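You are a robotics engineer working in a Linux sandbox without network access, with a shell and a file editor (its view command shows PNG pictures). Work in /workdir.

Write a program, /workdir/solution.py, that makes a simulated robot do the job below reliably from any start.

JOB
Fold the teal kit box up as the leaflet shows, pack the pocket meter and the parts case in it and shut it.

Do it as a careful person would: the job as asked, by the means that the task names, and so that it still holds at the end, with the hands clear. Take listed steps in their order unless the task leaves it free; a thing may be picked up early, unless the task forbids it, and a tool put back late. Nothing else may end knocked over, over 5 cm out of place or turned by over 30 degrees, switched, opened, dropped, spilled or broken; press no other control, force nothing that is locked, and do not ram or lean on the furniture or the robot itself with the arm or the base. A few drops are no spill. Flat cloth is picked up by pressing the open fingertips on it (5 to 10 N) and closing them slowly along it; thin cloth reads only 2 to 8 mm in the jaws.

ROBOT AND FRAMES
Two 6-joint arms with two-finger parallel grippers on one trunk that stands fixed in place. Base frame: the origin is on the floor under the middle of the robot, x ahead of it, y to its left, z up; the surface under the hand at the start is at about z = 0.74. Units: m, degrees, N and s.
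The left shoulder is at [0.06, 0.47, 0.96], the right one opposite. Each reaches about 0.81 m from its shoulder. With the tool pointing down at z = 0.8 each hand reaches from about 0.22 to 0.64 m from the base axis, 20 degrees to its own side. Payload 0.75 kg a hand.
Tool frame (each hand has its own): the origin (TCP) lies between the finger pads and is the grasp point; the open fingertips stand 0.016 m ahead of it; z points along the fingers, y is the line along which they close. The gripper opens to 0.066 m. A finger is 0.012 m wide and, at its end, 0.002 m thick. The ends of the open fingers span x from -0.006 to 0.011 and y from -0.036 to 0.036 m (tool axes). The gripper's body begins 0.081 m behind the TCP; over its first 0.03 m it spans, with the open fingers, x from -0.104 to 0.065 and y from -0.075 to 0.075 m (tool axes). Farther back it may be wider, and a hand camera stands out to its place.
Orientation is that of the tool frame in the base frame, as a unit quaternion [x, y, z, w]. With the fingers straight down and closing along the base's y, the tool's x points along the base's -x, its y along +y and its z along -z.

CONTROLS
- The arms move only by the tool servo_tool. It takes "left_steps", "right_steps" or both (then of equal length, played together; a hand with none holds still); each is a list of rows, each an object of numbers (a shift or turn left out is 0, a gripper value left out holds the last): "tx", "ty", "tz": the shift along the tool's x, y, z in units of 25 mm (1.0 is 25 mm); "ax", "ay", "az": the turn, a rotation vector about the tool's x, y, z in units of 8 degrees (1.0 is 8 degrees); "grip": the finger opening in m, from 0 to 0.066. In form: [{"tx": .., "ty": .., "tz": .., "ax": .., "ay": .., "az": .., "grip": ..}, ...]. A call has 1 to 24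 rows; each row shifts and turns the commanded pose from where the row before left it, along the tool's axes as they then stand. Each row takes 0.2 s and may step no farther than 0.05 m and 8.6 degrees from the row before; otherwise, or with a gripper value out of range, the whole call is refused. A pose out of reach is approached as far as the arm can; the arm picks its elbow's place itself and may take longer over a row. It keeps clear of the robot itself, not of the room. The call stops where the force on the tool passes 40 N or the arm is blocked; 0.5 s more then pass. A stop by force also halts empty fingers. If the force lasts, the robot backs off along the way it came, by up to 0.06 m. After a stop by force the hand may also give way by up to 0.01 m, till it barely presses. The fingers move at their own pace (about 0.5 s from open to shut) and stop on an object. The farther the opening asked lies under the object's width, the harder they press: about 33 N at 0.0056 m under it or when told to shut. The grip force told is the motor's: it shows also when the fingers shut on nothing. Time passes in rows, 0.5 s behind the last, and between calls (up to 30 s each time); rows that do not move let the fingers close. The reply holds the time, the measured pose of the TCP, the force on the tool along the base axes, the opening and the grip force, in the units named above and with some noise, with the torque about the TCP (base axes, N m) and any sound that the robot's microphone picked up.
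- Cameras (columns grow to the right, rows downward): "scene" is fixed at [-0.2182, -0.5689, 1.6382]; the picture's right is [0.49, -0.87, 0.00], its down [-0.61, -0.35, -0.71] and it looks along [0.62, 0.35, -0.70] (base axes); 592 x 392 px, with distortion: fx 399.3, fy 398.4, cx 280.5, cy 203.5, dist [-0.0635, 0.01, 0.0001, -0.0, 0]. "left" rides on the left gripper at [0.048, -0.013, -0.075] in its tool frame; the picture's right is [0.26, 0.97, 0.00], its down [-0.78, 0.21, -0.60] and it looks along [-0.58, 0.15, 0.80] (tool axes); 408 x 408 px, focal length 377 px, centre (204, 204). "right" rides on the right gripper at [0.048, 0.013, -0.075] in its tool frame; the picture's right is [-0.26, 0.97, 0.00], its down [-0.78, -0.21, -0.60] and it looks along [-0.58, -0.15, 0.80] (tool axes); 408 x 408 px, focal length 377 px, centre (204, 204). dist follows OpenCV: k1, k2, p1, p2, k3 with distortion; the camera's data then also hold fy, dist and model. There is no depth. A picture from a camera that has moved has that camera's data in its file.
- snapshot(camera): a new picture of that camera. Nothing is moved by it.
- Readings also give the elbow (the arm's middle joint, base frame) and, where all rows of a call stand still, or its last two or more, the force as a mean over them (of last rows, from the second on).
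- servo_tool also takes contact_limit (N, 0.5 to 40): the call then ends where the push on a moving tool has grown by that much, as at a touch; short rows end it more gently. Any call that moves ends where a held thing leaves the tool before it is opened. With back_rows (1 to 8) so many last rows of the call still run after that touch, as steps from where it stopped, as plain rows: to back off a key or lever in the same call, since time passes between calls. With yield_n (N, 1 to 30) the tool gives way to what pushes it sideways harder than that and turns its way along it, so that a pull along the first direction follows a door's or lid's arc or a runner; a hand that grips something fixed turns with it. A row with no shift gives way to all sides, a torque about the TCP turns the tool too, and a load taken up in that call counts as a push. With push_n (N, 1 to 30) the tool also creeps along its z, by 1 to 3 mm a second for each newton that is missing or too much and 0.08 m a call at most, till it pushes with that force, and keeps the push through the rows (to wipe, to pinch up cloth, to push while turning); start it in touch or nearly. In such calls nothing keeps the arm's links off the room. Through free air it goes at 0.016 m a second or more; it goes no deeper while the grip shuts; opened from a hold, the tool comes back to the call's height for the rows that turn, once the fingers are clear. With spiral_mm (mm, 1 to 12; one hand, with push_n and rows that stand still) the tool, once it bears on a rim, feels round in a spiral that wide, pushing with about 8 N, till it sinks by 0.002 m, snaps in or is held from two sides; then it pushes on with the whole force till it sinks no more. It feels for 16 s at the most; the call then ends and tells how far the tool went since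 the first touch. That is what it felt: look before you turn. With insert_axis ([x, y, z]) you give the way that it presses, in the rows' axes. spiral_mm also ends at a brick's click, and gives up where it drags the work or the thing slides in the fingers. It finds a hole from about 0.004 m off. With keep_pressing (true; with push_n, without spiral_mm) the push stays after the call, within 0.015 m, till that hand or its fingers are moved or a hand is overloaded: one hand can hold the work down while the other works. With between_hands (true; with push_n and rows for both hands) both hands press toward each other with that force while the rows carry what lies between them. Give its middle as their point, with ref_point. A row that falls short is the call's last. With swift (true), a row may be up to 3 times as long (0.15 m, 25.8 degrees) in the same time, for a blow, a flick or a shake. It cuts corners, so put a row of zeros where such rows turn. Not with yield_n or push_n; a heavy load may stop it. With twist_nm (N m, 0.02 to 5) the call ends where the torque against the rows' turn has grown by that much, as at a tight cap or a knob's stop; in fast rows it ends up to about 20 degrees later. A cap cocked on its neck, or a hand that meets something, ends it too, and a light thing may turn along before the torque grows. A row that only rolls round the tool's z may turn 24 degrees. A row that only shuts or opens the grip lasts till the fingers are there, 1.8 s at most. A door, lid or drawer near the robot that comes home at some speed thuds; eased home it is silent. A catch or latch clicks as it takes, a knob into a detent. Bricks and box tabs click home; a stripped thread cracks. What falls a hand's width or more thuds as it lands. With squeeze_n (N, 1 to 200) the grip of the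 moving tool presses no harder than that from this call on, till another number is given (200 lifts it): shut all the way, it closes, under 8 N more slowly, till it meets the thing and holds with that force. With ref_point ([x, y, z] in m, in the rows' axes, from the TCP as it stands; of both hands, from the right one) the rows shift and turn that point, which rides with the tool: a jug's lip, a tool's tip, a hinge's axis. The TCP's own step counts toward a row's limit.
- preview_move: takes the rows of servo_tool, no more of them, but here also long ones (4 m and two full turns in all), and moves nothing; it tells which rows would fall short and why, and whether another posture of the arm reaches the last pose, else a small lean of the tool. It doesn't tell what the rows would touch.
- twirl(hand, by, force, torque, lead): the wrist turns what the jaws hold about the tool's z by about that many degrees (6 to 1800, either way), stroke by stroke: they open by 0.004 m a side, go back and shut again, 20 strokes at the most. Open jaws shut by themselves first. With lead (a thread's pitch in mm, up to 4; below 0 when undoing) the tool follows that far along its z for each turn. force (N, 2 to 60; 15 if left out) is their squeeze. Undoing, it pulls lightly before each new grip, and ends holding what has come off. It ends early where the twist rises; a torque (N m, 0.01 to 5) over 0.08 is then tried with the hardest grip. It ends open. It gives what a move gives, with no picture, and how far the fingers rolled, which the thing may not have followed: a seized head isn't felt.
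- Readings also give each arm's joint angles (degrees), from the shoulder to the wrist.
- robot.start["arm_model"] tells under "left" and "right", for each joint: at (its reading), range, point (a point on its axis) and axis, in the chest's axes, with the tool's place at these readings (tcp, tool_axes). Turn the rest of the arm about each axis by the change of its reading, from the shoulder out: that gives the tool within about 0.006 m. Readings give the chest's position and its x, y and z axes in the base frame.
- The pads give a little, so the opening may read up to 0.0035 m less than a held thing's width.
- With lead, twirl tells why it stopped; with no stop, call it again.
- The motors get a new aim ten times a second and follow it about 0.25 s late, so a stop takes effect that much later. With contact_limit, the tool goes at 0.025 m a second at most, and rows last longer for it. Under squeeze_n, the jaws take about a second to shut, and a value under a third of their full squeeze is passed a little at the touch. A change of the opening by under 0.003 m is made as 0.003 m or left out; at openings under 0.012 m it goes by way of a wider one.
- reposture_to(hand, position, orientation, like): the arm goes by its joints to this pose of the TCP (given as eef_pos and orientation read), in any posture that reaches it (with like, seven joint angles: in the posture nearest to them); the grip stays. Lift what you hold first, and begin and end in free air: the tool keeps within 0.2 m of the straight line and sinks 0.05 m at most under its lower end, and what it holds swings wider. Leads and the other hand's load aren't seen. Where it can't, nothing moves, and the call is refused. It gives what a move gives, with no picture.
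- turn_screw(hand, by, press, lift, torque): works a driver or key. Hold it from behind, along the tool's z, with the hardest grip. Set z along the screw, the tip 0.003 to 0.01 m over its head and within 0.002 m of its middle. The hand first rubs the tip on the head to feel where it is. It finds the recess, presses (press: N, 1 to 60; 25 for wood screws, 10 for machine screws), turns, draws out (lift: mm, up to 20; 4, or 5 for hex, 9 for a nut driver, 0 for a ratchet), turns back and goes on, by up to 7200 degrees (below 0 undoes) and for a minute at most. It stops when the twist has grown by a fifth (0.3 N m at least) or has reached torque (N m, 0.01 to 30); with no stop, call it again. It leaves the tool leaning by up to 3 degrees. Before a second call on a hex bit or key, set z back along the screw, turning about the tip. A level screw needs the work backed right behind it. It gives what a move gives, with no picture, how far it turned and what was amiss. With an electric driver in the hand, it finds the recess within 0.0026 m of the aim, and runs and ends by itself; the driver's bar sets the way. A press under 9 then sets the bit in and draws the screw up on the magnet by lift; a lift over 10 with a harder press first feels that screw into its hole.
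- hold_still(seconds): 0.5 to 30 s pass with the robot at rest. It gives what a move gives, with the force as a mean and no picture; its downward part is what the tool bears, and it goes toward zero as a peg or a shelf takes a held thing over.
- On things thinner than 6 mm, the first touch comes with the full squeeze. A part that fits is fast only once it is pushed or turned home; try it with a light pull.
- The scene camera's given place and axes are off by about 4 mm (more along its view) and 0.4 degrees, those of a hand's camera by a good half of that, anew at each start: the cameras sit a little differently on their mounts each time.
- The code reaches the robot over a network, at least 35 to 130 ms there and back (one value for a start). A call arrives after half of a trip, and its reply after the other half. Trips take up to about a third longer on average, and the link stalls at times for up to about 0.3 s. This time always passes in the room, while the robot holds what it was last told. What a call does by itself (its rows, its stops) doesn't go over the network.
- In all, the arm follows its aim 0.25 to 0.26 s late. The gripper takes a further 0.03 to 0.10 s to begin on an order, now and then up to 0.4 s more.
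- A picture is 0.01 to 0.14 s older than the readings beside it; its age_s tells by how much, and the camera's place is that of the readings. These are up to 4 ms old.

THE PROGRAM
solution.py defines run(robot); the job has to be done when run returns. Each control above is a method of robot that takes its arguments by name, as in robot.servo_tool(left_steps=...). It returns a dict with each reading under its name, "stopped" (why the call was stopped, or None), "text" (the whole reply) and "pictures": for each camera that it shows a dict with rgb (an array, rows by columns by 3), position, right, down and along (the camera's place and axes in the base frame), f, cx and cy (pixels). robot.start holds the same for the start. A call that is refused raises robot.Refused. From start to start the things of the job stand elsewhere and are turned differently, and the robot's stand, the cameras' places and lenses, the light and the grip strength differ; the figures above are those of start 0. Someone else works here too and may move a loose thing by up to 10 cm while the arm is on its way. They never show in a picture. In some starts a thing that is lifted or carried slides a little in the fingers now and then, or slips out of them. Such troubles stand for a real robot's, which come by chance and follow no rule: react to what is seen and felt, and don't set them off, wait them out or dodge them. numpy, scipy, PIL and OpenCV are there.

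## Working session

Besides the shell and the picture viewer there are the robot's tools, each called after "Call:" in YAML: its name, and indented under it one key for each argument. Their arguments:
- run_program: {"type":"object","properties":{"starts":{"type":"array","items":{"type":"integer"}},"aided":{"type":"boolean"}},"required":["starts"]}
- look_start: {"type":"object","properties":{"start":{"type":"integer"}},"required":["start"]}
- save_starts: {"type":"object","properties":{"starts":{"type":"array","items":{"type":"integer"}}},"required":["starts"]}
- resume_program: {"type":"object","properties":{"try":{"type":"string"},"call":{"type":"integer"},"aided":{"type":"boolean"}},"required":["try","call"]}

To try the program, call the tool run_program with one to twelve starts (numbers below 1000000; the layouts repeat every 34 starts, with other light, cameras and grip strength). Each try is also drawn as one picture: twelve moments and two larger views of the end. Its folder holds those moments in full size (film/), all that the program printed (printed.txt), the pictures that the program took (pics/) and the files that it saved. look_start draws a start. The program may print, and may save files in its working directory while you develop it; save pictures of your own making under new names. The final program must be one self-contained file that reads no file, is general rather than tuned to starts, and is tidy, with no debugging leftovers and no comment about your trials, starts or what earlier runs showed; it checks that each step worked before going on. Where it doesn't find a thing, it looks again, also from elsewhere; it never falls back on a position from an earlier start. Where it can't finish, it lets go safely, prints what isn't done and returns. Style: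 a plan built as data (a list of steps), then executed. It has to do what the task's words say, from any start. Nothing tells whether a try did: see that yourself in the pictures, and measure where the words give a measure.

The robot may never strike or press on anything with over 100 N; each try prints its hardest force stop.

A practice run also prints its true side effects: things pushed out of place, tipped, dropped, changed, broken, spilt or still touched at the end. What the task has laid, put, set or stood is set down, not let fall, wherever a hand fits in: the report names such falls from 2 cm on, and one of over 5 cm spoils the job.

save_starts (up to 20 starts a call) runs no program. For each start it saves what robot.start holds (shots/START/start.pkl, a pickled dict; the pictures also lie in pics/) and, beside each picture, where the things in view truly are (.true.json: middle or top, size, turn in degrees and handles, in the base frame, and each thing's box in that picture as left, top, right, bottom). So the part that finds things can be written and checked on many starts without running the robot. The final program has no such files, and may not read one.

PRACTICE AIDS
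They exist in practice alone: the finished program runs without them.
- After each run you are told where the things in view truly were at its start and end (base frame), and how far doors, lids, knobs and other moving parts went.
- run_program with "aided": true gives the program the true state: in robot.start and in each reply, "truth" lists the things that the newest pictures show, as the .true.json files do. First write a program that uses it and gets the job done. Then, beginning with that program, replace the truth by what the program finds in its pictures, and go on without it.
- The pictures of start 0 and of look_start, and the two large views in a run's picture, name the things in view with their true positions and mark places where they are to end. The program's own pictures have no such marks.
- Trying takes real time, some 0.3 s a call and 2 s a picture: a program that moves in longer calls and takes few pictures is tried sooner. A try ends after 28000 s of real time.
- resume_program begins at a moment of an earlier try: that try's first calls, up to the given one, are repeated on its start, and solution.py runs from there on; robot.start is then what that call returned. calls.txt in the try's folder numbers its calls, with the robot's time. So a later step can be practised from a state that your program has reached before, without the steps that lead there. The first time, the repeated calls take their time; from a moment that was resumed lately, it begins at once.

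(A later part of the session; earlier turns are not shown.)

View /workdir/view/a.png

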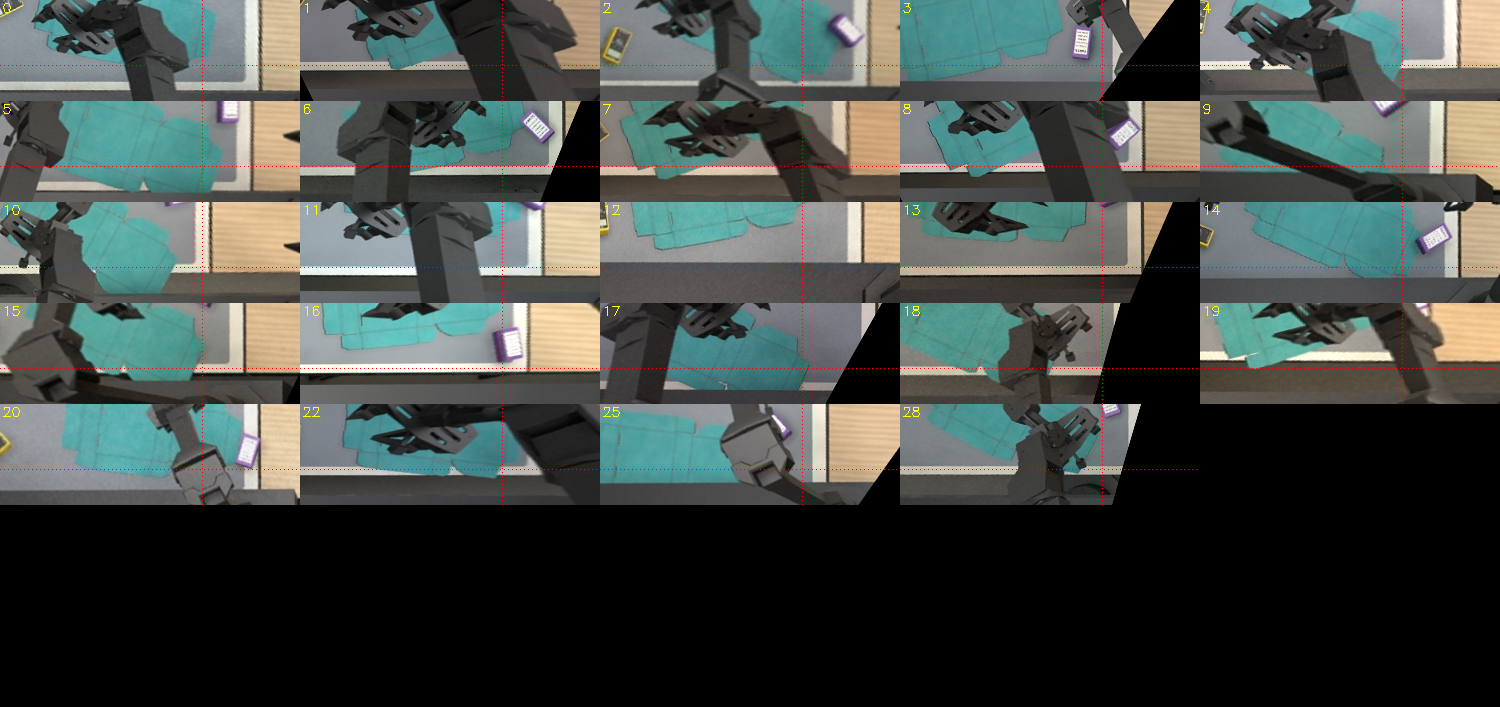

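```bash
cd /workdir && ls && ./mk && wc -l src/*.py solution.py && ls dev && cat mk
```

```text
dev
mk
mont
o
pics
res
runs
s
shots
solution.py
src
start0
v
view
vv
1932 solution.py
    94 src/a_base.py
   172 src/b_card.py
    81 src/c_arm.py
   150 src/d_eyes.py
   203 src/e_find.py
   312 src/f_bot.py
   150 src/g_look.py
   375 src/h_fold.py
   114 src/i_pack.py
   160 src/j_plan.py
  1932 solution.py
  3743 total
an1.py
an10.py
an11.py
an12.py
an13.py
an2.py
an3.py
an4.py
an5.py
an6.py
an7.py
an8.py
an9.py
base0.py
calm.py
cmpwhite.py
debug.py
ed.py
exp.py
fake.py
fing.py
fit0.py
fit1.pkl
fit1.py
hook.py
inhand.py
inhand2.py
kp.py
kp2.py
kp3.py
lib.py
maps.py
mkgrasp.py
motion.py
ortho.py
patch.py
patch2.py
patch3.py
patch4.py
patch5.py
pnp.pkl
pnp.py
prim.py
prim_old.py
rebuild.py
resume.pkl
resume11.pkl
resume13.pkl
resume22.pkl
resume36.pkl
resume49.pkl
resume5.pkl
shots.py
t1.py
t2.py
t3.py
t4.py
t5.py
t6.py
t7.py
t8.py
t_all.py
t_reg.py
t_scene.py
t_track.py
top.py
top2.py
wls.py
#!/bin/bash
# mk [clean]: build solution.py, with the debug layer unless clean
cd /workdir; cat src/[a-j]_*.py > solution.py
[ "$1" = clean ] || cat dev/debug.py >> solution.py
python3 -c "import ast;ast.parse(open('solution.py').read())"; wc -l solution.py
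```

```bash
cd /workdir && cat src/h_fold.py
```

```text
# ---------------------------------------------------------------- handling the card

Hold = namedtuple('Hold', 'hand spot heading tilt grip force')      # a hand that pins the card down
Grasp = namedtuple('Grasp', 'panel point along run_up', defaults=(0.06,))       # on the flat blank
OUTER, INNER = 1, -1
WALL, WALL_TOP = 49.2, 6.7                                          # heights of the panels
FLAP_GRASP = Grasp('flap', (0, -313.7), (0, 1))
BASE_HOLD = Hold('right', (0, -33, 3), -92, -40, 0, 17)             # with its slimmer side toward the left hand


class Section:
    """An upright plane across a crease of the base: millimetres outward from it and up from the table."""

    def __init__(self, card, crease, outward):
        self.origin, self.outward = card.at(*crease), card.axes @ (*outward, 0)

    def vector(self, v):
        return self.outward * v[0] + UP * v[1]

    def at(self, point):
        return self.origin + self.vector(point) / 1000

    def way(self, point, lean, opening, force=(0, 0), finger=OUTER):
        """A tool that leans to point inward, with its outer or its inner fingertip on a point."""
        across, half = self.vector(polar(-lean)), finger * opening / 2000
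        return Way(self.at(point) - across * half, aim(self.vector(polar(-lean - 90)), across), opening / 1000,
                   self.vector(force), np.array([0, half, 0]))


def chain(*links):
    """The end of links (length, angle) that start at a crease."""
    return (0, HALF_CARD) + sum(length * polar(angle) for length, angle in links)


def pinned(bot, hold):
    """Whether the card is held as asked; any other hold is given up."""
    for hand, arm in bot.arms.items():
        if arm.hold and (arm.hold != hold or np.linalg.norm(arm.tip - bot.card.at(*hold.spot)) > 0.02):
            bot.release(hand)
    return hold is None or bot.arms[hold.hand].hold == hold


def pin(bot, hold):
    """Have one hand pin the card down."""
    bot.home(OTHER[hold.hand])
    way = Way(bot.card.at(*hold.spot), tool(bot.card.yaw + hold.heading, hold.tilt), hold.grip)
    bot.press_on(hold.hand, bot.choose(hold.hand, either_way_round([way]), first=0.003)[0], hold.force)
    bot.arms[hold.hand].hold, bot.arms[hold.hand].pressing = hold, hold.force


def sweep(card, pose, step):
    """The card on its straight way to another x, y and yaw."""
    change = np.subtract(pose, card.state[:3])
    count = int((np.hypot(*change[:2]) + abs(change[2]) * 0.004) / step) + 2
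    return [card.placed(card.state[:3] + change * t) for t in np.linspace(0, 1, count)]


def drag(bot, pose):
    """Slide the blank over the mat under the fingertips of both hands."""
    cards, paths, force = sweep(bot.card, pose, 0.006), {}, 6
    front = (110, 165, 60) if bot.card[ear_name(FAR, FRONT)] < 45 else (110, 165) if bot.card['front wall'] < 20 else (35,)
    back = (-200, -260, -165) if bot.card['back wall'] + bot.card['lid'] < 12 else (-35,)
    pinned(bot, None)
    bot.home('right')
    for hand, spots in (('left', front), ('right', back)):
        options = [[Way(card.at(x, y, 3), tool(card.yaw - heading * SIDE[hand], tilt), OPEN) for card in cards]
                   for y in spots for x in (0, 42, -42) if x == 0 or abs(y) > 150 or bot.card[side_name(np.sign(x))] < 20
                   for heading, tilt in ((60, 15), (90, 15), (40, 25), (75, 30))]
        ways = bot.choose(hand, options, thin=len(cards) // 3, first=0.0003)
        bot.press_on(hand, ways[0], force)
        onward = unit(ways[-1].tip - ways[0].tip + 1e-9)
        ways.append(shifted(ways[-1], onward * 0.005))          # the fingers slip a little
        paths[hand] = [shifted(on_corner(way), UP * -0.001, force=(0.4 * onward - UP) * force) for way in ways]
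    bot.play({hand: ways[1:] for hand, ways in paths.items()})
    bot.card = cards[-1]
    for hand in HANDS:
        bot.rise(hand, 0.08)


def prise(bot, hand, section, length, push, angle):
    """Catch a flat panel's cut edge with one fingertip and lever it up, so that it no longer lies flat."""
    def way(point, force=(0, 0)):
        return section.way(point, 9, 50, force)

    lever = [way(chain((length, a), (HALF_CARD, a - 90)) - (0, 3), polar(a + 90) * min(1, a / 14) * 130 / length - polar(a) * push)
             for a in np.linspace(0, angle, 15)]
    bot.approach(hand, [way((length + 7, 5))] + lever, UP * 0.035)
    bot.run(hand, [way((length + 7, z), (0, -2)) for z in (2, 0, -2, -3)], 0.6)
    floor = (bot.arms[hand].tip - way((length + 7, 0)).tip)[2] * 1000
    bot.run(hand, [way((length + out, floor - 0.5), (-force, -1.5))
                   for out, force in ((7, 0), (5, 0.5), (3, 1), (1, 2), (-1, 3), (-2, 4), (-2, 5))], 0.6)
    caught = bot.arms[hand].tip - way((length, 0)).tip
    bot.run(hand, [shifted(w, caught) for w in lever], 0.6)
    top = length * polar(angle)
    bot.run(hand, through([way(top + (6, 0)), way((length + 10, top[1]))], 0.03), 0.6)


def prise_side(bot, side):
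    prise(bot, 'left', Section(bot.card, (side * 86.5, 10), (side, 0)), 48.9, 6.5, 40)


def prise_front(bot):
    prise(bot, 'left', Section(bot.card, (0, 86.5), (0, 1)), 102.6, 4.5, 45)


def prise_lid(bot):
    prise(bot, 'right', Section(bot.card, (0, -86.5), (0, -1)), 252.6, 2.5, 45)


def overbend(card, name, usual, wanted=88):
    """How far to bend a crease so that it springs back to a wanted angle: farther if it has fallen short before."""
    return usual + (np.clip(wanted - card[name], 0, 10) if card[name] > 65 else 0)


def raise_side(bot, side):
    """Sweep a side wall well past upright with one finger and keep it there until the crease has set."""
    name, section = side_name(side), Section(bot.card, (side * 86.5, 50), (side, 0))
    start, top = max(15, bot.card[name] - 5), overbend(bot.card, name, 140 - 2 * side, 83.5)

    def way(angle, share=1.0, out=0):
        edge = chain((48.9, angle), (HALF_CARD, angle - 90))
        point = edge + 12 * polar(-97) if angle < 83 else edge - 11 * polar(angle)
        force = np.interp(angle, [10, 30, 125, 150], [2, 3, 3, 10]) * polar(90 + max(angle, 80 + angle / 9))
        return section.way((point[0] + out, max(point[1], 3)), 7, np.interp(angle, [50, 120, 150], [50, 22, 4]), force * share)

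    forth = [way(angle) for angle in np.linspace(start, top, int((top - start) / 6) + 2)]
    bot.approach('left', [way(start - 12, 0, 8)] + forth, UP * 0.05)
    bot.run('left', forth, 0.45)
    bot.wait(30)
    bot.run('left', [way(*key) for key in zip(np.linspace(top - 12, 74, 7), (0.6, 0.3, 0, 0, 0, 0, 0))], 0.45)
    bot.card = bot.card.bent({name: 87})
    bot.rise('left', 0.05)


def pinching(card, grasp, force=0.0):
    """The way of shut fingers that have a panel between them and push it the way that it folds."""
    panel = [NAMES.index(grasp.panel)]
    normal = card.turns[panel[0], :, 2]
    return Way(card.points(panel, [grasp.point])[0], aim(card.vectors(panel, [grasp.along])[0], -normal), 0.0, normal * force)


def folding(card, grasp, stations, force=0.0):
    """Ways that carry a pinched panel through stations (angles of creases), and the card at their end."""
    ways = []
    for angles in stations:
        end = card.bent(angles)
        distance = np.linalg.norm(pinching(end, grasp).tip - pinching(card, grasp).tip)
        count = int(max(abs(end.state - card.state).max() / 7, distance / 0.018)) + 1
        ways += [pinching(Card(state), grasp, force) for state in np.linspace(card.state, end.state, count + 1)[1:]]
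        card = end
    return ways, card


def bend(bot, hand, grasp, stations, dwell, back, force=0.0, entry=None):
    """Pinch a panel, fold it through stations, wait for the crease to set, ease back and let go."""
    start = pinching(bot.card, grasp)
    forth, card = folding(bot.card, grasp, stations, force)
    ease, card = folding(card, grasp, [back])
    if entry:
        bot.approach(hand, entry + forth, UP * 0.04)
        bot.run(hand, through(entry, 0.008))
    else:
        bot.approach(hand, [start._replace(grip=0.05)] + forth, start.axes[:, 2] * -grasp.run_up)
    bot.run(hand, [start] * 4)
    if not 0.0005 < bot.arms[hand].width < 0.006:
        raise Trouble(f'the fingers have missed the {grasp.panel}')
    bot.run(hand, forth)
    bot.wait(dwell)
    away = [shifted(ease[-1], ease[-1].axes[:, 2] * -d / 1000, grip=0.03) for d in (0, 0, 0, 10, 25, 40, 55)]
    bot.card = card
    bot.run(hand, ease + away)


def fold_ear(bot, hand, side, end):
    name, wall, seen = ear_name(side, end), side_name(side), bot.card[side_name(side)]
    grasp = Grasp(name, (side * 110, end * 121.3), (-side, 0))
    bot.card = bot.card.bent({wall: max(seen, 89 + side), name: max(bot.card[name], -12)})      # the pinch draws both in
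    bend(bot, hand, grasp, [{name: overbend(bot.card, name, 152)}], 10, {name: 95}, 1.5)
    bot.card = bot.card.bent({wall: seen})


def sagging(card):
    """Whether the lid is too low for the gripper to get at its wings and its flap."""
    return card['flap'] < 40 and edge_height(card, 'lid', -299) < 65


def fold_wing(bot, side):
    """Fold a wing as far as the fingers allow, so that it springs back no farther than clears the side wall."""
    name = wing_name(side)
    grasp = Grasp(name, (side * 112, -261.7), polar(90 + side * 20), 0.045)
    if sagging(bot.card):
        return raise_lid(bot)
    bend(bot, 'right', grasp, [{name: 161}], 15, {name: 98})


def fold_flap(bot):
    if sagging(bot.card):
        return raise_lid(bot)
    stations = [{'back wall': 5, 'lid': 0, 'flap': 106}, {'flap': overbend(bot.card, 'flap', 138)}]
    bend(bot, 'right', FLAP_GRASP, stations, 10, {'back wall': 30, 'flap': 85})
    bot.card = bot.card.bent({'back wall': 8, 'lid': 12, 'flap': 82})


def edge_height(card, name, y):
    return (card.points([NAMES.index(name)], [(0, y)])[0, 2] - TABLE) * 1000 - HALF_CARD


def raise_lid(bot):
    """Break in the lid's creases, so that it stands off the table; a low lid is scooped up with one finger."""
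    entry = None
    if edge_height(bot.card, 'flap', -339) < 60:
        section = Section(bot.card, (0, -86.5), (0, -1))
        entry = [section.way(chain((reach, angle)) + (0, 0.5), lean, 40) for reach, angle, lean in (
            (264, 1.2, 45), (240, 1.4, 45), (240, 3, 48), (238, 7, 52), (235, 12, 57), (231, 17, 62), (227, 22, 65))]
        bot.card = bot.card.bent({'back wall': 22, 'lid': 0, 'flap': 0})
    bend(bot, 'right', FLAP_GRASP, [{'back wall': 91, 'lid': 0, 'flap': 0}], 10, {'back wall': 53}, entry=entry)
    bot.card = bot.card.bent({'back wall': 28, 'lid': 15})


def front_roll(card):
    return min(card['wall top'] + card['inner wall'], 2 * card['front wall'])


def rolling_ways(section, card):
    """The inner finger lifts the front by its inner wall and rolls that over, while the outer one backs the wall."""
    def way(point, lean, opening, force=(0, 0)):
        return section.way(point, lean, opening, force, INNER)

    def behind(wall, roll):
        reach = np.interp(roll, [20, 90, 95, 140], [32, 28, 28, 40]) + (90 - wall) / 20
        return chain((WALL, wall), (WALL_TOP, wall + roll / 2), (reach, wall + roll), (2.5, wall + roll - 90))

    ways, rolled = [], min(90, card['wall top'] + card['inner wall'])
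    if card['front wall'] < 25:
        z = np.clip(edge_height(card, 'inner wall', 189) - 7, 4, 8)
        ways += [way(point, 45, 0) for point in ((118.5, z + 0.5), (111.5, z), (104.5, z), (97.5, z), (93.5, z + 2.5))]
    for wall in np.arange(10 if ways else min(70, card['front wall'] // 5 * 5 - 15), 91, 5):
        point = behind(wall, max(wall / 4.5, rolled))
        ways.append(way(point, 45, np.clip((point[1] - 20 + rolled / 3) * 0.9, 0, 49), polar(wall + 90) * 2))
    for roll in np.arange(25, 141, 5):
        point, force = behind(90, roll), polar(180 + roll)
        across = (HALF_CARD, np.interp(roll, [95, 140], [22, 24])) - point
        if roll > 90:
            ways.append(way(point, np.degrees(np.arctan2(-across[1], across[0])), np.linalg.norm(across) - 2, force * 4 - (4, 0)))
        elif roll > rolled:
            ways.append(way(point, 45, 49, force * 4.5))
    return ways + [astride(section, span, z, span, 1.5, 2)
                   for span, z in ((41, 22), (41, 17), (39, 13), (36, 10), (33, 8), (30, 6), (27, 4), (25, 2.5))]


def astride(section, span, z, opening, down=0.0, inward=0.0):
    """The way of upright fingers on both sides of the front, the outer one at its wall if they are span apart."""
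    return section.way((HALF_CARD - span / 2, z), 0, 0, (-inward, -down))._replace(grip=opening / 1000)


def roll_front(bot):
    """Stand the front wall up, roll the inner wall down over the ears and close the two walls together."""
    section = Section(bot.card, (0, 86.5), (0, 1))
    ways = rolling_ways(section, bot.card)
    bot.approach('left', ways, UP * 0.04 + section.outward * 0.01)
    bot.clicks = bot.presses = 0
    bot.run('left', ways[1:], 0.4)
    bot.card = bot.card.bent({'front wall': 90, 'wall top': 80, 'inner wall': 98})
    seat_front(bot, section, 25)


def seat_front(bot, section, span):
    """From astride the front, pinch it together at its foot and stroke the tabs down into their slots."""
    for _ in range(3):
        bot.run('left', [astride(section, span, 2, span, 2)] * 2
                + [astride(section, max(10, width + 3), 3, max(0, width), 1) for width in np.arange(span - 4, -16, -4)], 0.4)
        span = bot.arms['left'].width * 1000 + 8
        if span < 20.5:
            try:
                bot.run('left', [astride(section, 10, 3, 0, 1)] * 4, squeeze_n=3)
                bot.run('left', [astride(section, 10, z, 20) for z in (3, 3, 3, 6, 9, 12)])
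                bot.run('left', [astride(section, 10, 12 - 1.5 * k, 0, 2 * k) for k in [0] * 8 + [1, 2, 3, 4, 4]], squeeze_n=5)
            finally:
                bot.run('left', [bot.arms['left'].way._replace(grip=0.02)] * 3, squeeze_n=200)
        if bot.clicks >= 2:
            break
    opening = 30 if span < 20.5 else 66
    bot.run('left', [astride(section, opening - 16, 6, opening)] * 4)
    bot.rise('left', 0.08)


def lock_front(bot):
    """Press on the wall top, so that the tabs click into their slots; after a press in vain they are seated anew."""
    def way(z, force=0):
        return Way(bot.card.at(0, 81, z), aim(-UP, bot.card.x), 0.05, -UP * force)

    if front_roll(bot.card) < 150:
        pin(bot, BASE_HOLD)
        return roll_front(bot)
    bot.home('right')
    if bot.presses:
        section = Section(bot.card, (0, 86.5), (0, 1))
        bot.approach('left', [astride(section, 19, 8, 44)], UP * 0.07)
        seat_front(bot, section, 20)
    bot.approach('left', [way(57)], UP * 0.03)
    bot.run('left', [way(53 - force / 6, force) for force in (4, 4, 8, 8, 12, 12, 16, 16, 20, 20)])
    bot.card = bot.card.bent({'front wall': 90, 'wall top': 90, 'inner wall': 90})
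    bot.presses += 1
    bot.rise('left')


def on_lid(card, wall, lid, reach, force, off=2):
    """The way of shut fingers that push on the lid so far from its crease, or on the back wall if that is negative."""
    section = Section(card, (0, -86.5), (0, -1))
    slope = wall + lid * (reach > 0)
    point = chain((WALL, wall), (reach, slope), (off + 5 * abs(polar(slope - 45)[0]), slope - 90))
    return Way(section.at(point), tool(card.yaw - 95, -45), 0.0, section.vector(polar(slope + 90)) * force)


def at_front(card, y, z, tilt, force):
    """The way of open fingers that come over the front and push toward the back."""
    return Way(card.at(0, y, z), tool(card.yaw + 90, -tilt), OPEN, card.y * -force)


def strokes(way, card, *keys):
    return [way(card, *key) for start, end in zip(keys, keys[1:]) for key in np.linspace(start, end, 7)[1:]]


def lifting_keys(card):
    """Keys for on_lid, from where the lid stands until its flap is over the front."""
    lid, slope = min(card['lid'], 50), card['back wall'] + card['lid']
    if lid < 24:
        keys = [(36, 22, 152, 1), (58, 33, 150, 1), (80, 25, 130, 1.5), (90, 30, 118, 2), (90, 50, 110, 2)]
    else:                   # a lid that has been bent would bend on too early, and its wings would run into the back ears
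        keys = [(35, lid, 110, 1), (50, lid, 30, 2), (62, lid, -4, 3), (90, lid, -8, 6), (90, lid + 4, 8, 6),
                (90, 56, 30, 5), (90, 62, 60, 3)]
    slopes, reaches = np.array([(key[0] + key[1], key[2]) for key in keys]).T
    return [(card['back wall'], card['lid'], np.interp(slope, slopes, reaches), 0),
            *(key for key, later in zip(keys, slopes > slope + 8) if later), (90, 67, 104, 2.5)]


TUCKED = (90, 82, 104, 3)


def tuck_lid(bot):
    """Lift the lid from behind while the left fingers stop the box; these then guide the flap in behind the front."""
    card, keys = bot.card, lifting_keys(bot.card)
    stop, pushed = (93, 38, 45, 0), (73, 61, 30, 3)
    push = strokes(at_front, card, stop, (104, 61, 30, 0), (88, 61, 30, 1), pushed)
    lift, under = strokes(on_lid, card, *keys), on_lid(card, *keys[0], 35)
    under = shifted(under, UP * max(0, TABLE + 0.015 - under.tip[2]))          # the fingers would jam on the mat
    outside = shifted(under, card.y * -0.04)
    bot.home('right')
    bot.approach('left', [at_front(card, *stop)] + push, card.y * 0.03 + UP * 0.03, 0.01)
    bot.arms['left'].hold, bot.arms['left'].pressing = 'stop', 0
    bot.approach('right', [outside] + lift, card.y * -0.02 + UP * 0.1, 0.01)
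    bot.run('right', through([outside, under, on_lid(card, *keys[0], 12)], 0.012) + lift, 0.3)
    bot.card, bot.arms['left'].hold = card.bent({'back wall': 50, 'lid': 44}), None
    bot.run('left', push)
    bot.play({'left': strokes(at_front, card, pushed, (74, 60, 30, 3), (80, 60, 35, 2)),
              'right': strokes(on_lid, card, keys[-1], (90, 76, 104, 3), TUCKED)})
    bot.move('left', at_front(card, 125, 100, 35, 0), 0.008)
    if bot.arms['right'].tip[2] > on_lid(card, *TUCKED).tip[2] + 0.004:
        raise Trouble('the flap has not gone in behind the front')


def shut_lid(bot):
    """Tuck the lid in unless it is so already, and keep it pressed home until its creases have set."""
    bot.look(View('left', (0, 45, 30), -70, 25, 0.28))
    card = bot.card
    if card['back wall'] + card['lid'] < 160:
        tuck_lid(bot)
    else:
        bot.home('left')
        bot.approach('right', [on_lid(card, *TUCKED, 6)], UP * 0.05, 0.01)
    bot.run('right', strokes(on_lid, card, TUCKED, (90, 89.5, 114, 4)))
    bot.wait(30)
    bot.card = card.bent({'back wall': 90, 'lid': 90, 'flap': 90, wing_name(FAR): 90, wing_name(NEAR): 90})
    bot.rise('right', 0.1)
```

```bash
cd /workdir && cat src/j_plan.py src/i_pack.py
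```

```text
# ---------------------------------------------------------------- the plan
# A step: what to look at, how far its goal is missed (up to 1 is good), the action and how often to try it,
# where the blank has to lie for that and which hand holds it down.

Step = namedtuple('Step', 'text look miss act tries place hold', defaults=(4, None, None))
NEAR_PLACE, FAR_PLACE, LAST_PLACE = PLACES = [(0.396, 0.1, 0), (0.358, 0.1, 0), (0.372, 0.04, 0)]
BERTHS = {'pocket meter': 28, 'parts case': -39}                # Y in the box


def does(function, *arguments):
    return lambda bot: function(bot, *arguments)


def seeing(view, *scans):
    return does(Worker.look, view, scans)


def scan(name, low, high, step=5):
    return [{name: angle} for angle in np.arange(low, high + 1, step)]


def at_least(measure, least, slack):
    """A goal that is met at least, and will do up to slack under it."""
    return lambda bot: 1 + (least - measure(bot.card)) / slack


def bent(name, least, slack):
    return at_least(lambda card: card[name], least, slack)


def off_place(bot, pose):
    return max(abs(bot.card.state[:3] - pose) / (0.01, 0.02, 3))


SEEING_ITEM = {name: does(Worker.look_for, name) for name in ITEMS}


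def clearing_steps(poses, lane):
    return [Step(f'put the {name} out of the way', SEEING_ITEM[name],
                 does(in_the_way, name, poses, lane), does(park, name, poses, lane)) for name in ITEMS]


def placing_step(place):
    return Step('slide the blank within reach', seeing(View('left', (0, 30, 0), -90, 20, 0.36)),
                does(off_place, place), does(drag, place), 6)


def side_steps(side, place):
    name, hold = side_name(side), Hold('right', (-20 * side, -15, 3), 85 + 7 * side, 45, 0, 20)
    look = seeing(View('left', (side * 100, 70, 10), -90 - side * 100, 30 - 5 * side, 0.26),
                  scan(name, 0, 110), *(scan(ear_name(side, end), -40, 20) for end in (FRONT, BACK)))
    return [Step(f'prise up the {name}', look, bent(name, 9, 2), does(prise_side, side), 20, place, hold),
            Step(f'raise the {name}', look, bent(name, 83.5, 3), does(raise_side, side), 4, place, hold)]


def ear_steps(hold, view, end):
    look = seeing(view, *(scan(ear_name(side, end), -42, 120, 6) for side in (FAR, NEAR)))
    return [Step(f'fold in the {ear_name(side, end)}', look, bent(ear_name(side, end), 85, 4),
                 does(fold_ear, view.hand, side, end), 4, LAST_PLACE, hold) for side in (FAR, NEAR)]


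def front_steps():
    held = LAST_PLACE, BASE_HOLD
    look = seeing(View('left', (0, 120, 15), -30, 35, 0.28),
                  [{'front wall': wall, 'wall top': roll / 2, 'inner wall': roll / 2}
                   for wall in (0, 3, 6, 10, 15, 20, 30, 40, 50, 60, 70, 80, 90) for roll in (0, 8, 16, 30, 50, 70, 90, 120, 150, 180)])
    return [Step('prise up the front', look, at_least(lambda card: edge_height(card, 'inner wall', 189), 14, 4), prise_front, 20, *held),
            Step('roll the front over the ears', look, at_least(front_roll, 160, 5), roll_front, 4, *held),
            Step('lock the front', look, lambda bot: 0 if bot.presses and bot.clicks >= 2 else 3, lock_front, 6)]


def lid_scan(slopes):
    return [{'back wall': slope * share, 'lid': slope * (1 - share)} for slope in slopes for share in (0.1, 0.4, 0.7, 1)]


def lid_steps():
    held = LAST_PLACE, Hold('left', (0, 28, 3), -90, 12, OPEN, 12)
    edge = seeing(View('right', (0, -250, 20), 90, 35, 0.33), lid_scan((0, 2, 4, 7, 10, 15, 20, 27, 35, 42, 50, 60)))
    whole = seeing(View('right', (0, -215, 65), 90, 20, 0.3), lid_scan(range(0, 60, 5)),
                   *(scan(wing_name(side), -20, 110) for side in (FAR, NEAR)), scan('flap', -30, 110))
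    return [Step('prise up the lid', edge, at_least(lambda card: edge_height(card, 'flap', -339), 16, 4), prise_lid, 20, *held),
            Step('raise the lid', whole, at_least(lambda card: edge_height(card, 'lid', -299), 85, 20), raise_lid, 4, *held),
            *(Step(f'fold in the {wing_name(side)}', whole, bent(wing_name(side), 86.5, 5), does(fold_wing, side), 4, *held)
              for side in (FAR, NEAR)),
            Step('fold in the flap', whole, bent('flap', 77, 4), fold_flap, 4, *held)]


def packing_step(name, y):
    def look(bot):
        bot.look(View('left', (0, 0, 20), -70, 20, 0.34))
        bot.look_for(name)

    return Step(f'pack the {name}', look, does(off_berth, name, y), does(pack, name, y), 6)


def shutting_step():
    look = seeing(View('right', (0, -70, 50), 35, 30, 0.4),
                  [{'back wall': wall, 'lid': lid} for wall in (0, 10, 20, 35, 50, 60, 70, 80, 90) for lid in range(0, 91, 10)])
    shut = at_least(lambda card: min(card['back wall'] + card['lid'] - 90, card['back wall'] + 3), 86, 2)
    return Step('shut the lid', look, shut, shut_lid, 5)


PLAN = [Step('find the blank', Worker.survey, lambda bot: 3 * (not bot.calibrated), lambda bot: None, 2),
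        *(Step(f'find the {name}', SEEING_ITEM[name], lambda bot: 0, None, 2) for name in reversed(ITEMS)),
        *clearing_steps([NEAR_PLACE], False),
        placing_step(NEAR_PLACE),
        *clearing_steps(PLACES, True),
        *side_steps(NEAR, NEAR_PLACE),
        placing_step(FAR_PLACE),
        *side_steps(FAR, FAR_PLACE),
        placing_step(LAST_PLACE),
        *ear_steps(Hold('right', (0, -200, 3), 60, 15, OPEN, 10), View('left', (0, 100, 20), -90, 25, 0.3), FRONT),
        *ear_steps(Hold('left', (0, 165, 3), -60, 15, OPEN, 10), View('right', (0, -100, 20), 90, 25, 0.3), BACK),
        *front_steps(),
        *lid_steps(),
        *(packing_step(name, y) for name, y in BERTHS.items()),
        shutting_step()]


def perform(bot, step):
    """Look, and slide, pin or act, until the step's goal is seen; tell whether it was."""
    tries, leeway = 0, 2.5
    for _ in range(step.tries + 7):
        try:
            if step.look not in bot.seen:
                step.look(bot)
                bot.seen.add(step.look)
            miss = step.miss(bot)
            if miss <= 1 or tries == step.tries:
                return miss <= 2
            bot.seen.clear()
            if step.place and off_place(bot, step.place) > leeway:
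                drag(bot, step.place)
            elif not pinned(bot, step.hold):
                pin(bot, step.hold)
            else:
                tries += 1
                step.act(bot)
        except (Trouble, bot.robot.Refused) as trouble:
            print(f'{step.text}: {trouble}')
            bot.seen.clear()
            bot.withdraw()
            leeway = 1.2
    return False


def run(robot):
    bot = Worker(robot)
    for index, step in enumerate(PLAN):
        if not perform(bot, step):
            print('Not done:', '; '.join(step.text for step in PLAN[index:]))
            break
    else:
        print('The box is folded, packed and shut.')
    for hand in HANDS:
        try:
            bot.release(hand)
            bot.home(hand)
        except (Trouble, robot.Refused) as trouble:
            print(f'the {hand} hand stays where it is: {trouble}')
# ---------------------------------------------------------------- handling the items

GRIP_HEIGHT = 0.0055
LANE = np.mgrid[0.27:0.441:0.017, -0.53:0.421:0.019].reshape(2, -1).T       # where the hands work low down


def laden(arm):
    return 0.047 < arm.width < 0.056


def check_load(arm, name):
    if not laden(arm):
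        raise Trouble(f'the {name} is not in the fingers')


def carry(bot, name, pose, floor, height):
    """Take an item by its long sides, bring it to an x, y and yaw at some height and set it down on a floor."""
    start = bot.items[name]
    hand = 'left' if start[1] > 0 else 'right'
    if pose[1] * SIDE[hand] < -0.15:
        hand = OTHER[hand]
    arm, options = bot.arms[hand], []
    for tilt in (0, 15, -15, 28, -28):
        for half_turn in (-180, 0, 180):
            options += either_way_round([Way(np.r_[start[:2], TABLE + GRIP_HEIGHT], tool(start[2] + 90, tilt), OPEN),
                                         Way(np.r_[pose[:2], TABLE + GRIP_HEIGHT + floor], tool(pose[2] + 90 + half_turn, tilt), 0.046)])
    take, put = bot.choose(hand, options, thin=1, jump=200, first=0.0002)
    bot.fly(hand, shifted(take, UP * 0.07))
    for lower in (0.028, 0):
        if not lies_at(bot.snapshot(hand), name, start, 0.005):
            raise Trouble(f'the {name} is no longer where it was seen')
        bot.move(hand, shifted(take, UP * lower), 0.007, learn=True)
    take = take._replace(grip=put.grip)
    bot.run(hand, [take] * 4)
    try:
        outline = item_points(name, start)[:16]
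        arm.load = np.c_[(outline - take.tip) @ take.axes, np.full(16, 0.004)]
        check_load(arm, name)
        bot.move(hand, shifted(take, UP * height))
        check_load(arm, name)
        bot.fly(hand, shifted(put, UP * (height - floor)))
        check_load(arm, name)
        if not lies_at(bot.snapshot(hand), name, pose, 0.014, height):
            raise Trouble(f'the {name} has shifted in the fingers')
        bot.move(hand, shifted(put, UP * 0.007), 0.008, learn=True)
        bot.move(hand, shifted(put, UP * -0.0005), 0.004)
    except (Trouble, bot.robot.Refused):
        if laden(arm):                                          # back where it lay, before the fingers open
            bot.fly(hand, shifted(take, UP * height))
            bot.move(hand, take, 0.005)
        raise
    finally:
        arm.load = None
    bot.items[name] = np.array(pose)
    bot.run(hand, [put._replace(grip=0.058)] * 3)
    bot.rise(hand, height + 0.02)


def swept(card, poses):
    """Points of the table that the card passes over on its way through poses."""
    points = []
    for pose in poses:
        for card in sweep(card, pose, 0.03):
            points += [card.points(EDGE_PANEL[::2], EDGE_POINT[::2]), card.points(FACE_PANEL[::3], FACE_POINT[::3])]
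    return np.concatenate(points)[:, :2]


def room_of(name, pose, tree):
    return tree.query(item_points(name, pose)[:16, :2])[0].min()


def keep_out(bot, poses, lane):
    return cKDTree(np.r_[swept(bot.card, poses), LANE[:len(LANE) * lane]])


def in_the_way(bot, name, poses, lane):
    return 0 if room_of(name, bot.items[name], keep_out(bot, poses, lane)) > 0.02 else 3


def park(bot, name, poses, lane):
    """Put an item on a bare spot of the bench that the blank and the hands do not need."""
    side = np.sign(bot.items[name][1])
    hand = 'left' if side > 0 else 'right'
    bot.home(OTHER[hand])
    picture = bot.view(hand, np.array([0.44, 0.39 * side, TABLE]), -10 * side, 12, 0.4)
    bare = ((np.hypot(picture.green, picture.blue) < 0.14) & (picture.clear > 0)).astype(np.float32)
    now, later = keep_out(bot, poses, lane), keep_out(bot, PLACES, True)
    own, other = (cKDTree(item_points(n, bot.items[n])[:16, :2]) for n in sorted(ITEMS, key=lambda n: n != name))

    def merit(pose):
        points = np.concatenate([item_points(name, pose, margin)[:16] for margin in (-0.015, 0.008)])
        free = (sample(bare, picture.project(points), 0) > 0.5) | (own.query(points[:, :2])[0] < 0.035)
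        return (3 * min(room_of(name, pose, now), 0.032) + min(room_of(name, pose, later), 0.035) + 0.1 * free.mean()
                + 3 * min(room_of(name, pose, other), 0.03) - 0.02 * np.hypot(pose[0] - 0.45, pose[1] - 0.35 * side)
                - (gap_to_leaflet(np.c_[points, np.full(len(points), 0.04)]) < 0))

    spots = [(x, y * side, yaw) for x in np.arange(0.28, 0.545, 0.02) for y in np.arange(0.3, 0.55, 0.015) for yaw in (0, 90)]
    carry(bot, name, max(spots, key=merit), 0, 0.045)


def place_in_box(bot, name):
    """An item's x and y in the box frame, and its turn from lying lengthwise."""
    pose = bot.items[name]
    return np.r_[(np.r_[pose[:2], TABLE] - bot.card.centre) @ bot.card.axes[:, :2] * 1000, (pose[2] - bot.card.yaw) % 180 - 90]


def off_berth(bot, name, y):
    return max(abs(place_in_box(bot, name) - (0, y, 0)) / (20, 7, 8))


def pack(bot, name, y):
    carry(bot, name, (*bot.card.at(0, y)[:2], bot.card.yaw + 90), 0.003, 0.075)
```

Call:
run_program:
  starts: [1030,1038,1039,1032,1021,1023,1025,1027,1029,1031,1033,1042]
  aided: true

```text
start 1030: the program ran to its end; ended at 1172 s after 395 calls; force stops 0; side effects: none; picture: runs/084_start1030/film.png
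truly, at the start (base frame, m): teal kit box middle [0.385, 0.093, 0.741], turned 151.0 degrees; pocket meter middle [0.499, 0.487, 0.748], turned 151.0 degrees; teal kit box inside top [0.384, 0.091, 0.743], turned 151.0 degrees; parts case middle [0.465, -0.24, 0.748], turned 11.0 degrees; teal kit box back wall middle [0.33, -0.004, 0.741], turned to -0.0 degrees (shut 90.0, open 0.0); teal kit box left back ear middle [0.427, -0.058, 0.741], turned to 0.0 degrees (shut 90.0, open 0.0); teal kit box lid middle [0.278, -0.097, 0.741], turned to -0.0 degrees (shut 90.0, open 0.0); teal kit box left lid wing middle [0.364, -0.149, 0.741], turned to 0.0 degrees (shut 90.0, open 0.0); teal kit box inner wall middle [0.467, 0.238, 0.741], turned to -0.0 degrees (shut 90.0, open 0.0); teal kit box right back ear middle [0.234, 0.051, 0.741], turned to 0.0 degrees (shut 90.0, open 0.0); teal kit box left side middle [0.482, 0.038, 0.741], turned to 0.0 degrees (shut 90.0, open 0.0); teal kit box right lid wing middle [0.188, -0.05, 0.741], turned to 0.0 degrees (shut 90.0, open 0.0); teal kit box wall top middle [0.453, 0.214, 0.741], turned to -0.0 degrees (shut 90.0, open 0.0); teal kit box right front ear middle [0.343, 0.245, 0.741], turned to -0.0 degrees (shut 90.0, open 0.0); teal kit box lid flap middle [0.228, -0.185, 0.741], turned to 0.0 degrees (shut 90.0, open 0.0); teal kit box front wall middle [0.44, 0.189, 0.741], turned to -0.0 degrees (shut 90.0, open 0.0)
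truly, at the end (base frame, m): teal kit box middle [0.375, 0.034, 0.741], turned 179.0 degrees; pocket meter middle [0.377, 0.064, 0.751], turned 89.0 degrees; teal kit box inside top [0.375, 0.033, 0.743], turned 179.0 degrees; parts case middle [0.378, -0.005, 0.751], turned -91.0 degrees; teal kit box wall top middle [0.376, 0.118, 0.791], turned to 87.7 degrees (shut 90.0, open 0.0); teal kit box front wall middle [0.376, 0.121, 0.766], turned to 89.4 degrees (shut 90.0, open 0.0); teal kit box back wall middle [0.373, -0.054, 0.766], turned to 87.4 degrees (shut 90.0, open 0.0); teal kit box right back ear middle [0.314, -0.048, 0.766], turned to 89.4 degrees (shut 90.0, open 0.0); teal kit box lid middle [0.375, 0.027, 0.791], turned to 92.4 degrees (shut 90.0, open 0.0); teal kit box left back ear middle [0.432, -0.05, 0.766], turned to 89.4 degrees (shut 90.0, open 0.0); teal kit box right side middle [0.288, 0.036, 0.766], turned to 89.6 degrees (shut 90.0, open 0.0); teal kit box right lid wing middle [0.292, 0.032, 0.772], turned to 88.5 degrees (shut 90.0, open 0.0); orange pulley middle [0.401, 0.625, 0.762], turned 180.0 degrees; pulley rest middle [0.4, 0.625, 0.745], turned -90.0 degrees; teal kit box left side middle [0.461, 0.033, 0.766], turned to 89.5 degrees (shut 90.0, open 0.0)
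truly, parts that move: teal kit box back wall turns from 90 (shut) to 0 (open) degrees: -0 at the start, -3 to 90.5 on the way, 87.4 at the end; teal kit box left back ear turns from 90 (shut) to 0 (open) degrees: 0 at the start, -27.9 to 150.9 on the way, 89.4 at the end; teal kit box lid turns from 90 (shut) to 0 (open) degrees: -0 at the start, -8.9 to 92.9 on the way, 92.4 at the end; teal kit box left lid wing turns from 90 (shut) to 0 (open) degrees: 0 at the start, 0 to 146.4 on the way, 87.8 at the end; teal kit box inner wall turns from 90 (shut) to 0 (open) degrees: -0 at the start, -1.3 to 109.6 on the way, 91.4 at the end; teal kit box right back ear turns from 90 (shut) to 0 (open) degrees: 0 at the start, -23.2 to 152.8 on the way, 89.4 at the end; teal kit box left side turns from 90 (shut) to 0 (open) degrees: 0 at the start, 0 to 146.6 on the way, 89.5 at the end; teal kit box right lid wing turns from 90 (shut) to 0 (open) degrees: 0 at the start, 0 to 148.7 on the way, 88.5 at the end

start 1038: the program ran to its end; ended at 1183 s after 415 calls; force stops 0; side effects: none; picture: runs/084_start1038/film.png
truly, at the start (base frame, m): teal kit box middle [0.413, 0.149, 0.741], turned 156.0 degrees; pocket meter middle [0.513, 0.402, 0.748], turned 39.0 degrees; teal kit box inside top [0.412, 0.147, 0.743], turned 156.0 degrees; parts case middle [0.524, -0.239, 0.748], turned -85.0 degrees; teal kit box inner wall middle [0.481, 0.301, 0.741], turned to -0.0 degrees (shut 90.0, open 0.0); teal kit box wall top middle [0.47, 0.276, 0.741], turned to -0.0 degrees (shut 90.0, open 0.0); teal kit box right front ear middle [0.358, 0.297, 0.741], turned to -0.0 degrees (shut 90.0, open 0.0); orange pulley middle [0.401, 0.575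, 0.762], turned 180.0 degrees; teal kit box front wall middle [0.459, 0.25, 0.741], turned to -0.0 degrees (shut 90.0, open 0.0); pulley rest middle [0.4, 0.575, 0.745], turned -90.0 degrees; teal kit box lid middle [0.324, -0.05, 0.741], turned to 0.0 degrees (shut 90.0, open 0.0); teal kit box right lid wing middle [0.23, -0.011, 0.741], turned to 0.0 degrees (shut 90.0, open 0.0); teal kit box lid flap middle [0.282, -0.142, 0.741], turned to 0.0 degrees (shut 90.0, open 0.0); teal kit box back wall middle [0.367, 0.047, 0.741], turned to -0.0 degrees (shut 90.0, open 0.0); teal kit box left lid wing middle [0.415, -0.094, 0.741], turned to 0.0 degrees (shut 90.0, open 0.0); teal kit box right back ear middle [0.266, 0.093, 0.741], turned to 0.0 degrees (shut 90.0, open 0.0)
truly, at the end (base frame, m): teal kit box middle [0.371, 0.034, 0.741], turned -180.0 degrees; pocket meter middle [0.371, 0.065, 0.751], turned 90.0 degrees; teal kit box inside top [0.371, 0.033, 0.743], turned -180.0 degrees; parts case middle [0.371, -0.007, 0.751], turned 91.0 degrees; teal kit box wall top middle [0.371, 0.118, 0.791], turned to 90.1 degrees (shut 90.0, open 0.0); teal kit box front wall middle [0.371, 0.121, 0.766], turned to 89.4 degrees (shut 90.0, open 0.0); orange pulley middle [0.401, 0.575, 0.762], turned 180.0 degrees; pulley rest middle [0.4, 0.575, 0.745], turned -90.0 degrees; teal kit box back wall middle [0.372, -0.053, 0.766], turned to 87.3 degrees (shut 90.0, open 0.0); teal kit box right back ear middle [0.313, -0.05, 0.766], turned to 89.4 degrees (shut 90.0, open 0.0); teal kit box lid middle [0.371, 0.027, 0.792], turned to 91.5 degrees (shut 90.0, open 0.0); teal kit box right lid wing middle [0.289, 0.03, 0.773], turned to 88.3 degrees (shut 90.0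, open 0.0); teal kit box right side middle [0.285, 0.034, 0.766], turned to 89.5 degrees (shut 90.0, open 0.0); teal kit box left back ear middle [0.431, -0.049, 0.766], turned to 89.4 degrees (shut 90.0, open 0.0); teal kit box left side middle [0.458, 0.035, 0.766], turned to 89.5 degrees (shut 90.0, open 0.0); blue thumb nut middle [0.35, 0.66, 0.747], turned -90.0 degrees
truly, parts that move: teal kit box inner wall turns from 90 (shut) to 0 (open) degrees: -0 at the start, -0 to 109.4 on the way, 89 at the end; teal kit box wall top turns from 90 (shut) to 0 (open) degrees: -0 at the start, -0.1 to 97.8 on the way, 90.1 at the end; teal kit box right front ear turns from 90 (shut) to 0 (open) degrees: -0 at the start, -27.3 to 151.6 on the way, 89.6 at the end; teal kit box front wall turns from 90 (shut) to 0 (open) degrees: -0 at the start, -3.6 to 90.6 on the way, 89.4 at the end; teal kit box lid turns from 90 (shut) to 0 (open) degrees: 0 at the start, -5 to 92.1 on the way, 91.5 at the end; teal kit box right lid wing turns from 90 (shut) to 0 (open) degrees: 0 at the start, 0 to 148.4 on the way, 88.3 at the end; teal kit box lid flap turns from 90 (shut) to 0 (open) degrees: 0 at the start, -16.9 to 137.3 on the way, 87.9 at the end; teal kit box back wall turns from 90 (shut) to 0 (open) degrees: -0 at the start, -1.2 to 90.5 on the way, 87.3 at the end

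start 1039: the program ran to its end; ended at 1197 s after 431 calls; force stops 0; side effects: none; picture: runs/084_start1039/film.png
truly, at the start (base frame, m): teal kit box middle [0.424, 0.063, 0.741], turned -161.0 degrees; pocket meter middle [0.434, 0.439, 0.748], turned 137.0 degrees; teal kit box inside top [0.425, 0.062, 0.743], turned -161.0 degrees; parts case middle [0.476, -0.319, 0.748], turned -73.0 degrees; teal kit box right back ear middle [0.355, -0.077, 0.741], turned to 0.0 degrees (shut 90.0, open 0.0); teal kit box right lid wing middle [0.399, -0.178, 0.741], turned to 0.0 degrees (shut 90.0, open 0.0); teal kit box back wall middle [0.46, -0.042, 0.741], turned to -0.0 degrees (shut 90.0, open 0.0); teal kit box right side middle [0.319, 0.028, 0.741], turned to 0.0 degrees (shut 90.0, open 0.0); teal kit box lid middle [0.494, -0.142, 0.741], turned to 0.0 degrees (shut 90.0, open 0.0); teal kit box inner wall middle [0.371, 0.221, 0.741], turned to 0.0 degrees (shut 90.0, open 0.0); teal kit box wall top middle [0.379, 0.195, 0.741], turned to -0.0 degrees (shut 90.0, open 0.0); teal kit box lid flap middle [0.526, -0.238, 0.741], turned to 0.0 degrees (shut 90.0, open 0.0); teal kit box front wall middle [0.388, 0.169, 0.741], turned to -0.0 degrees (shut 90.0, open 0.0); teal kit box left front ear middle [0.493, 0.206, 0.741], turned to -0.0 degrees (shut 90.0, open 0.0); teal kit box left lid wing middle [0.591, -0.113, 0.741], turned to 0.0 degrees (shut 90.0, open 0.0); teal kit box left back ear middle [0.565, -0.006, 0.741], turned to 0.0 degrees (shut 90.0, open 0.0)
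truly, at the end (base frame, m): teal kit box middle [0.376, 0.034, 0.741], turned 179.0 degrees; pocket meter middle [0.376, 0.064, 0.751], turned -91.0 degrees; teal kit box inside top [0.376, 0.032, 0.743], turned 179.0 degrees; parts case middle [0.377, -0.005, 0.751], turned -92.0 degrees; teal kit box wall top middle [0.378, 0.117, 0.791], turned to 87.8 degrees (shut 90.0, open 0.0); teal kit box front wall middle [0.378, 0.12, 0.766], turned to 89.4 degrees (shut 90.0, open 0.0); teal kit box lid flap middle [0.378, 0.109, 0.774], turned to 88.0 degrees (shut 90.0, open 0.0); orange pulley middle [0.451, 0.575, 0.762], turned 180.0 degrees; teal kit box back wall middle [0.375, -0.054, 0.766], turned to 87.3 degrees (shut 90.0, open 0.0); teal kit box right back ear middle [0.316, -0.049, 0.766], turned to 89.4 degrees (shut 90.0, open 0.0); pulley rest middle [0.45, 0.575, 0.745], turned -90.0 degrees; teal kit box lid middle [0.376, 0.026, 0.792], turned to 91.4 degrees (shut 90.0, open 0.0); teal kit box right lid wing middle [0.294, 0.032, 0.773], turned to 87.9 degrees (shut 90.0, open 0.0); teal kit box left back ear middle [0.434, -0.051, 0.766], turned to 89.4 degrees (shut 90.0, open 0.0); teal kit box right side middle [0.29, 0.035, 0.766], turned to 89.8 degrees (shut 90.0, open 0.0); teal kit box left side middle [0.463, 0.032, 0.766], turned to 89.6 degrees (shut 90.0, open 0.0)
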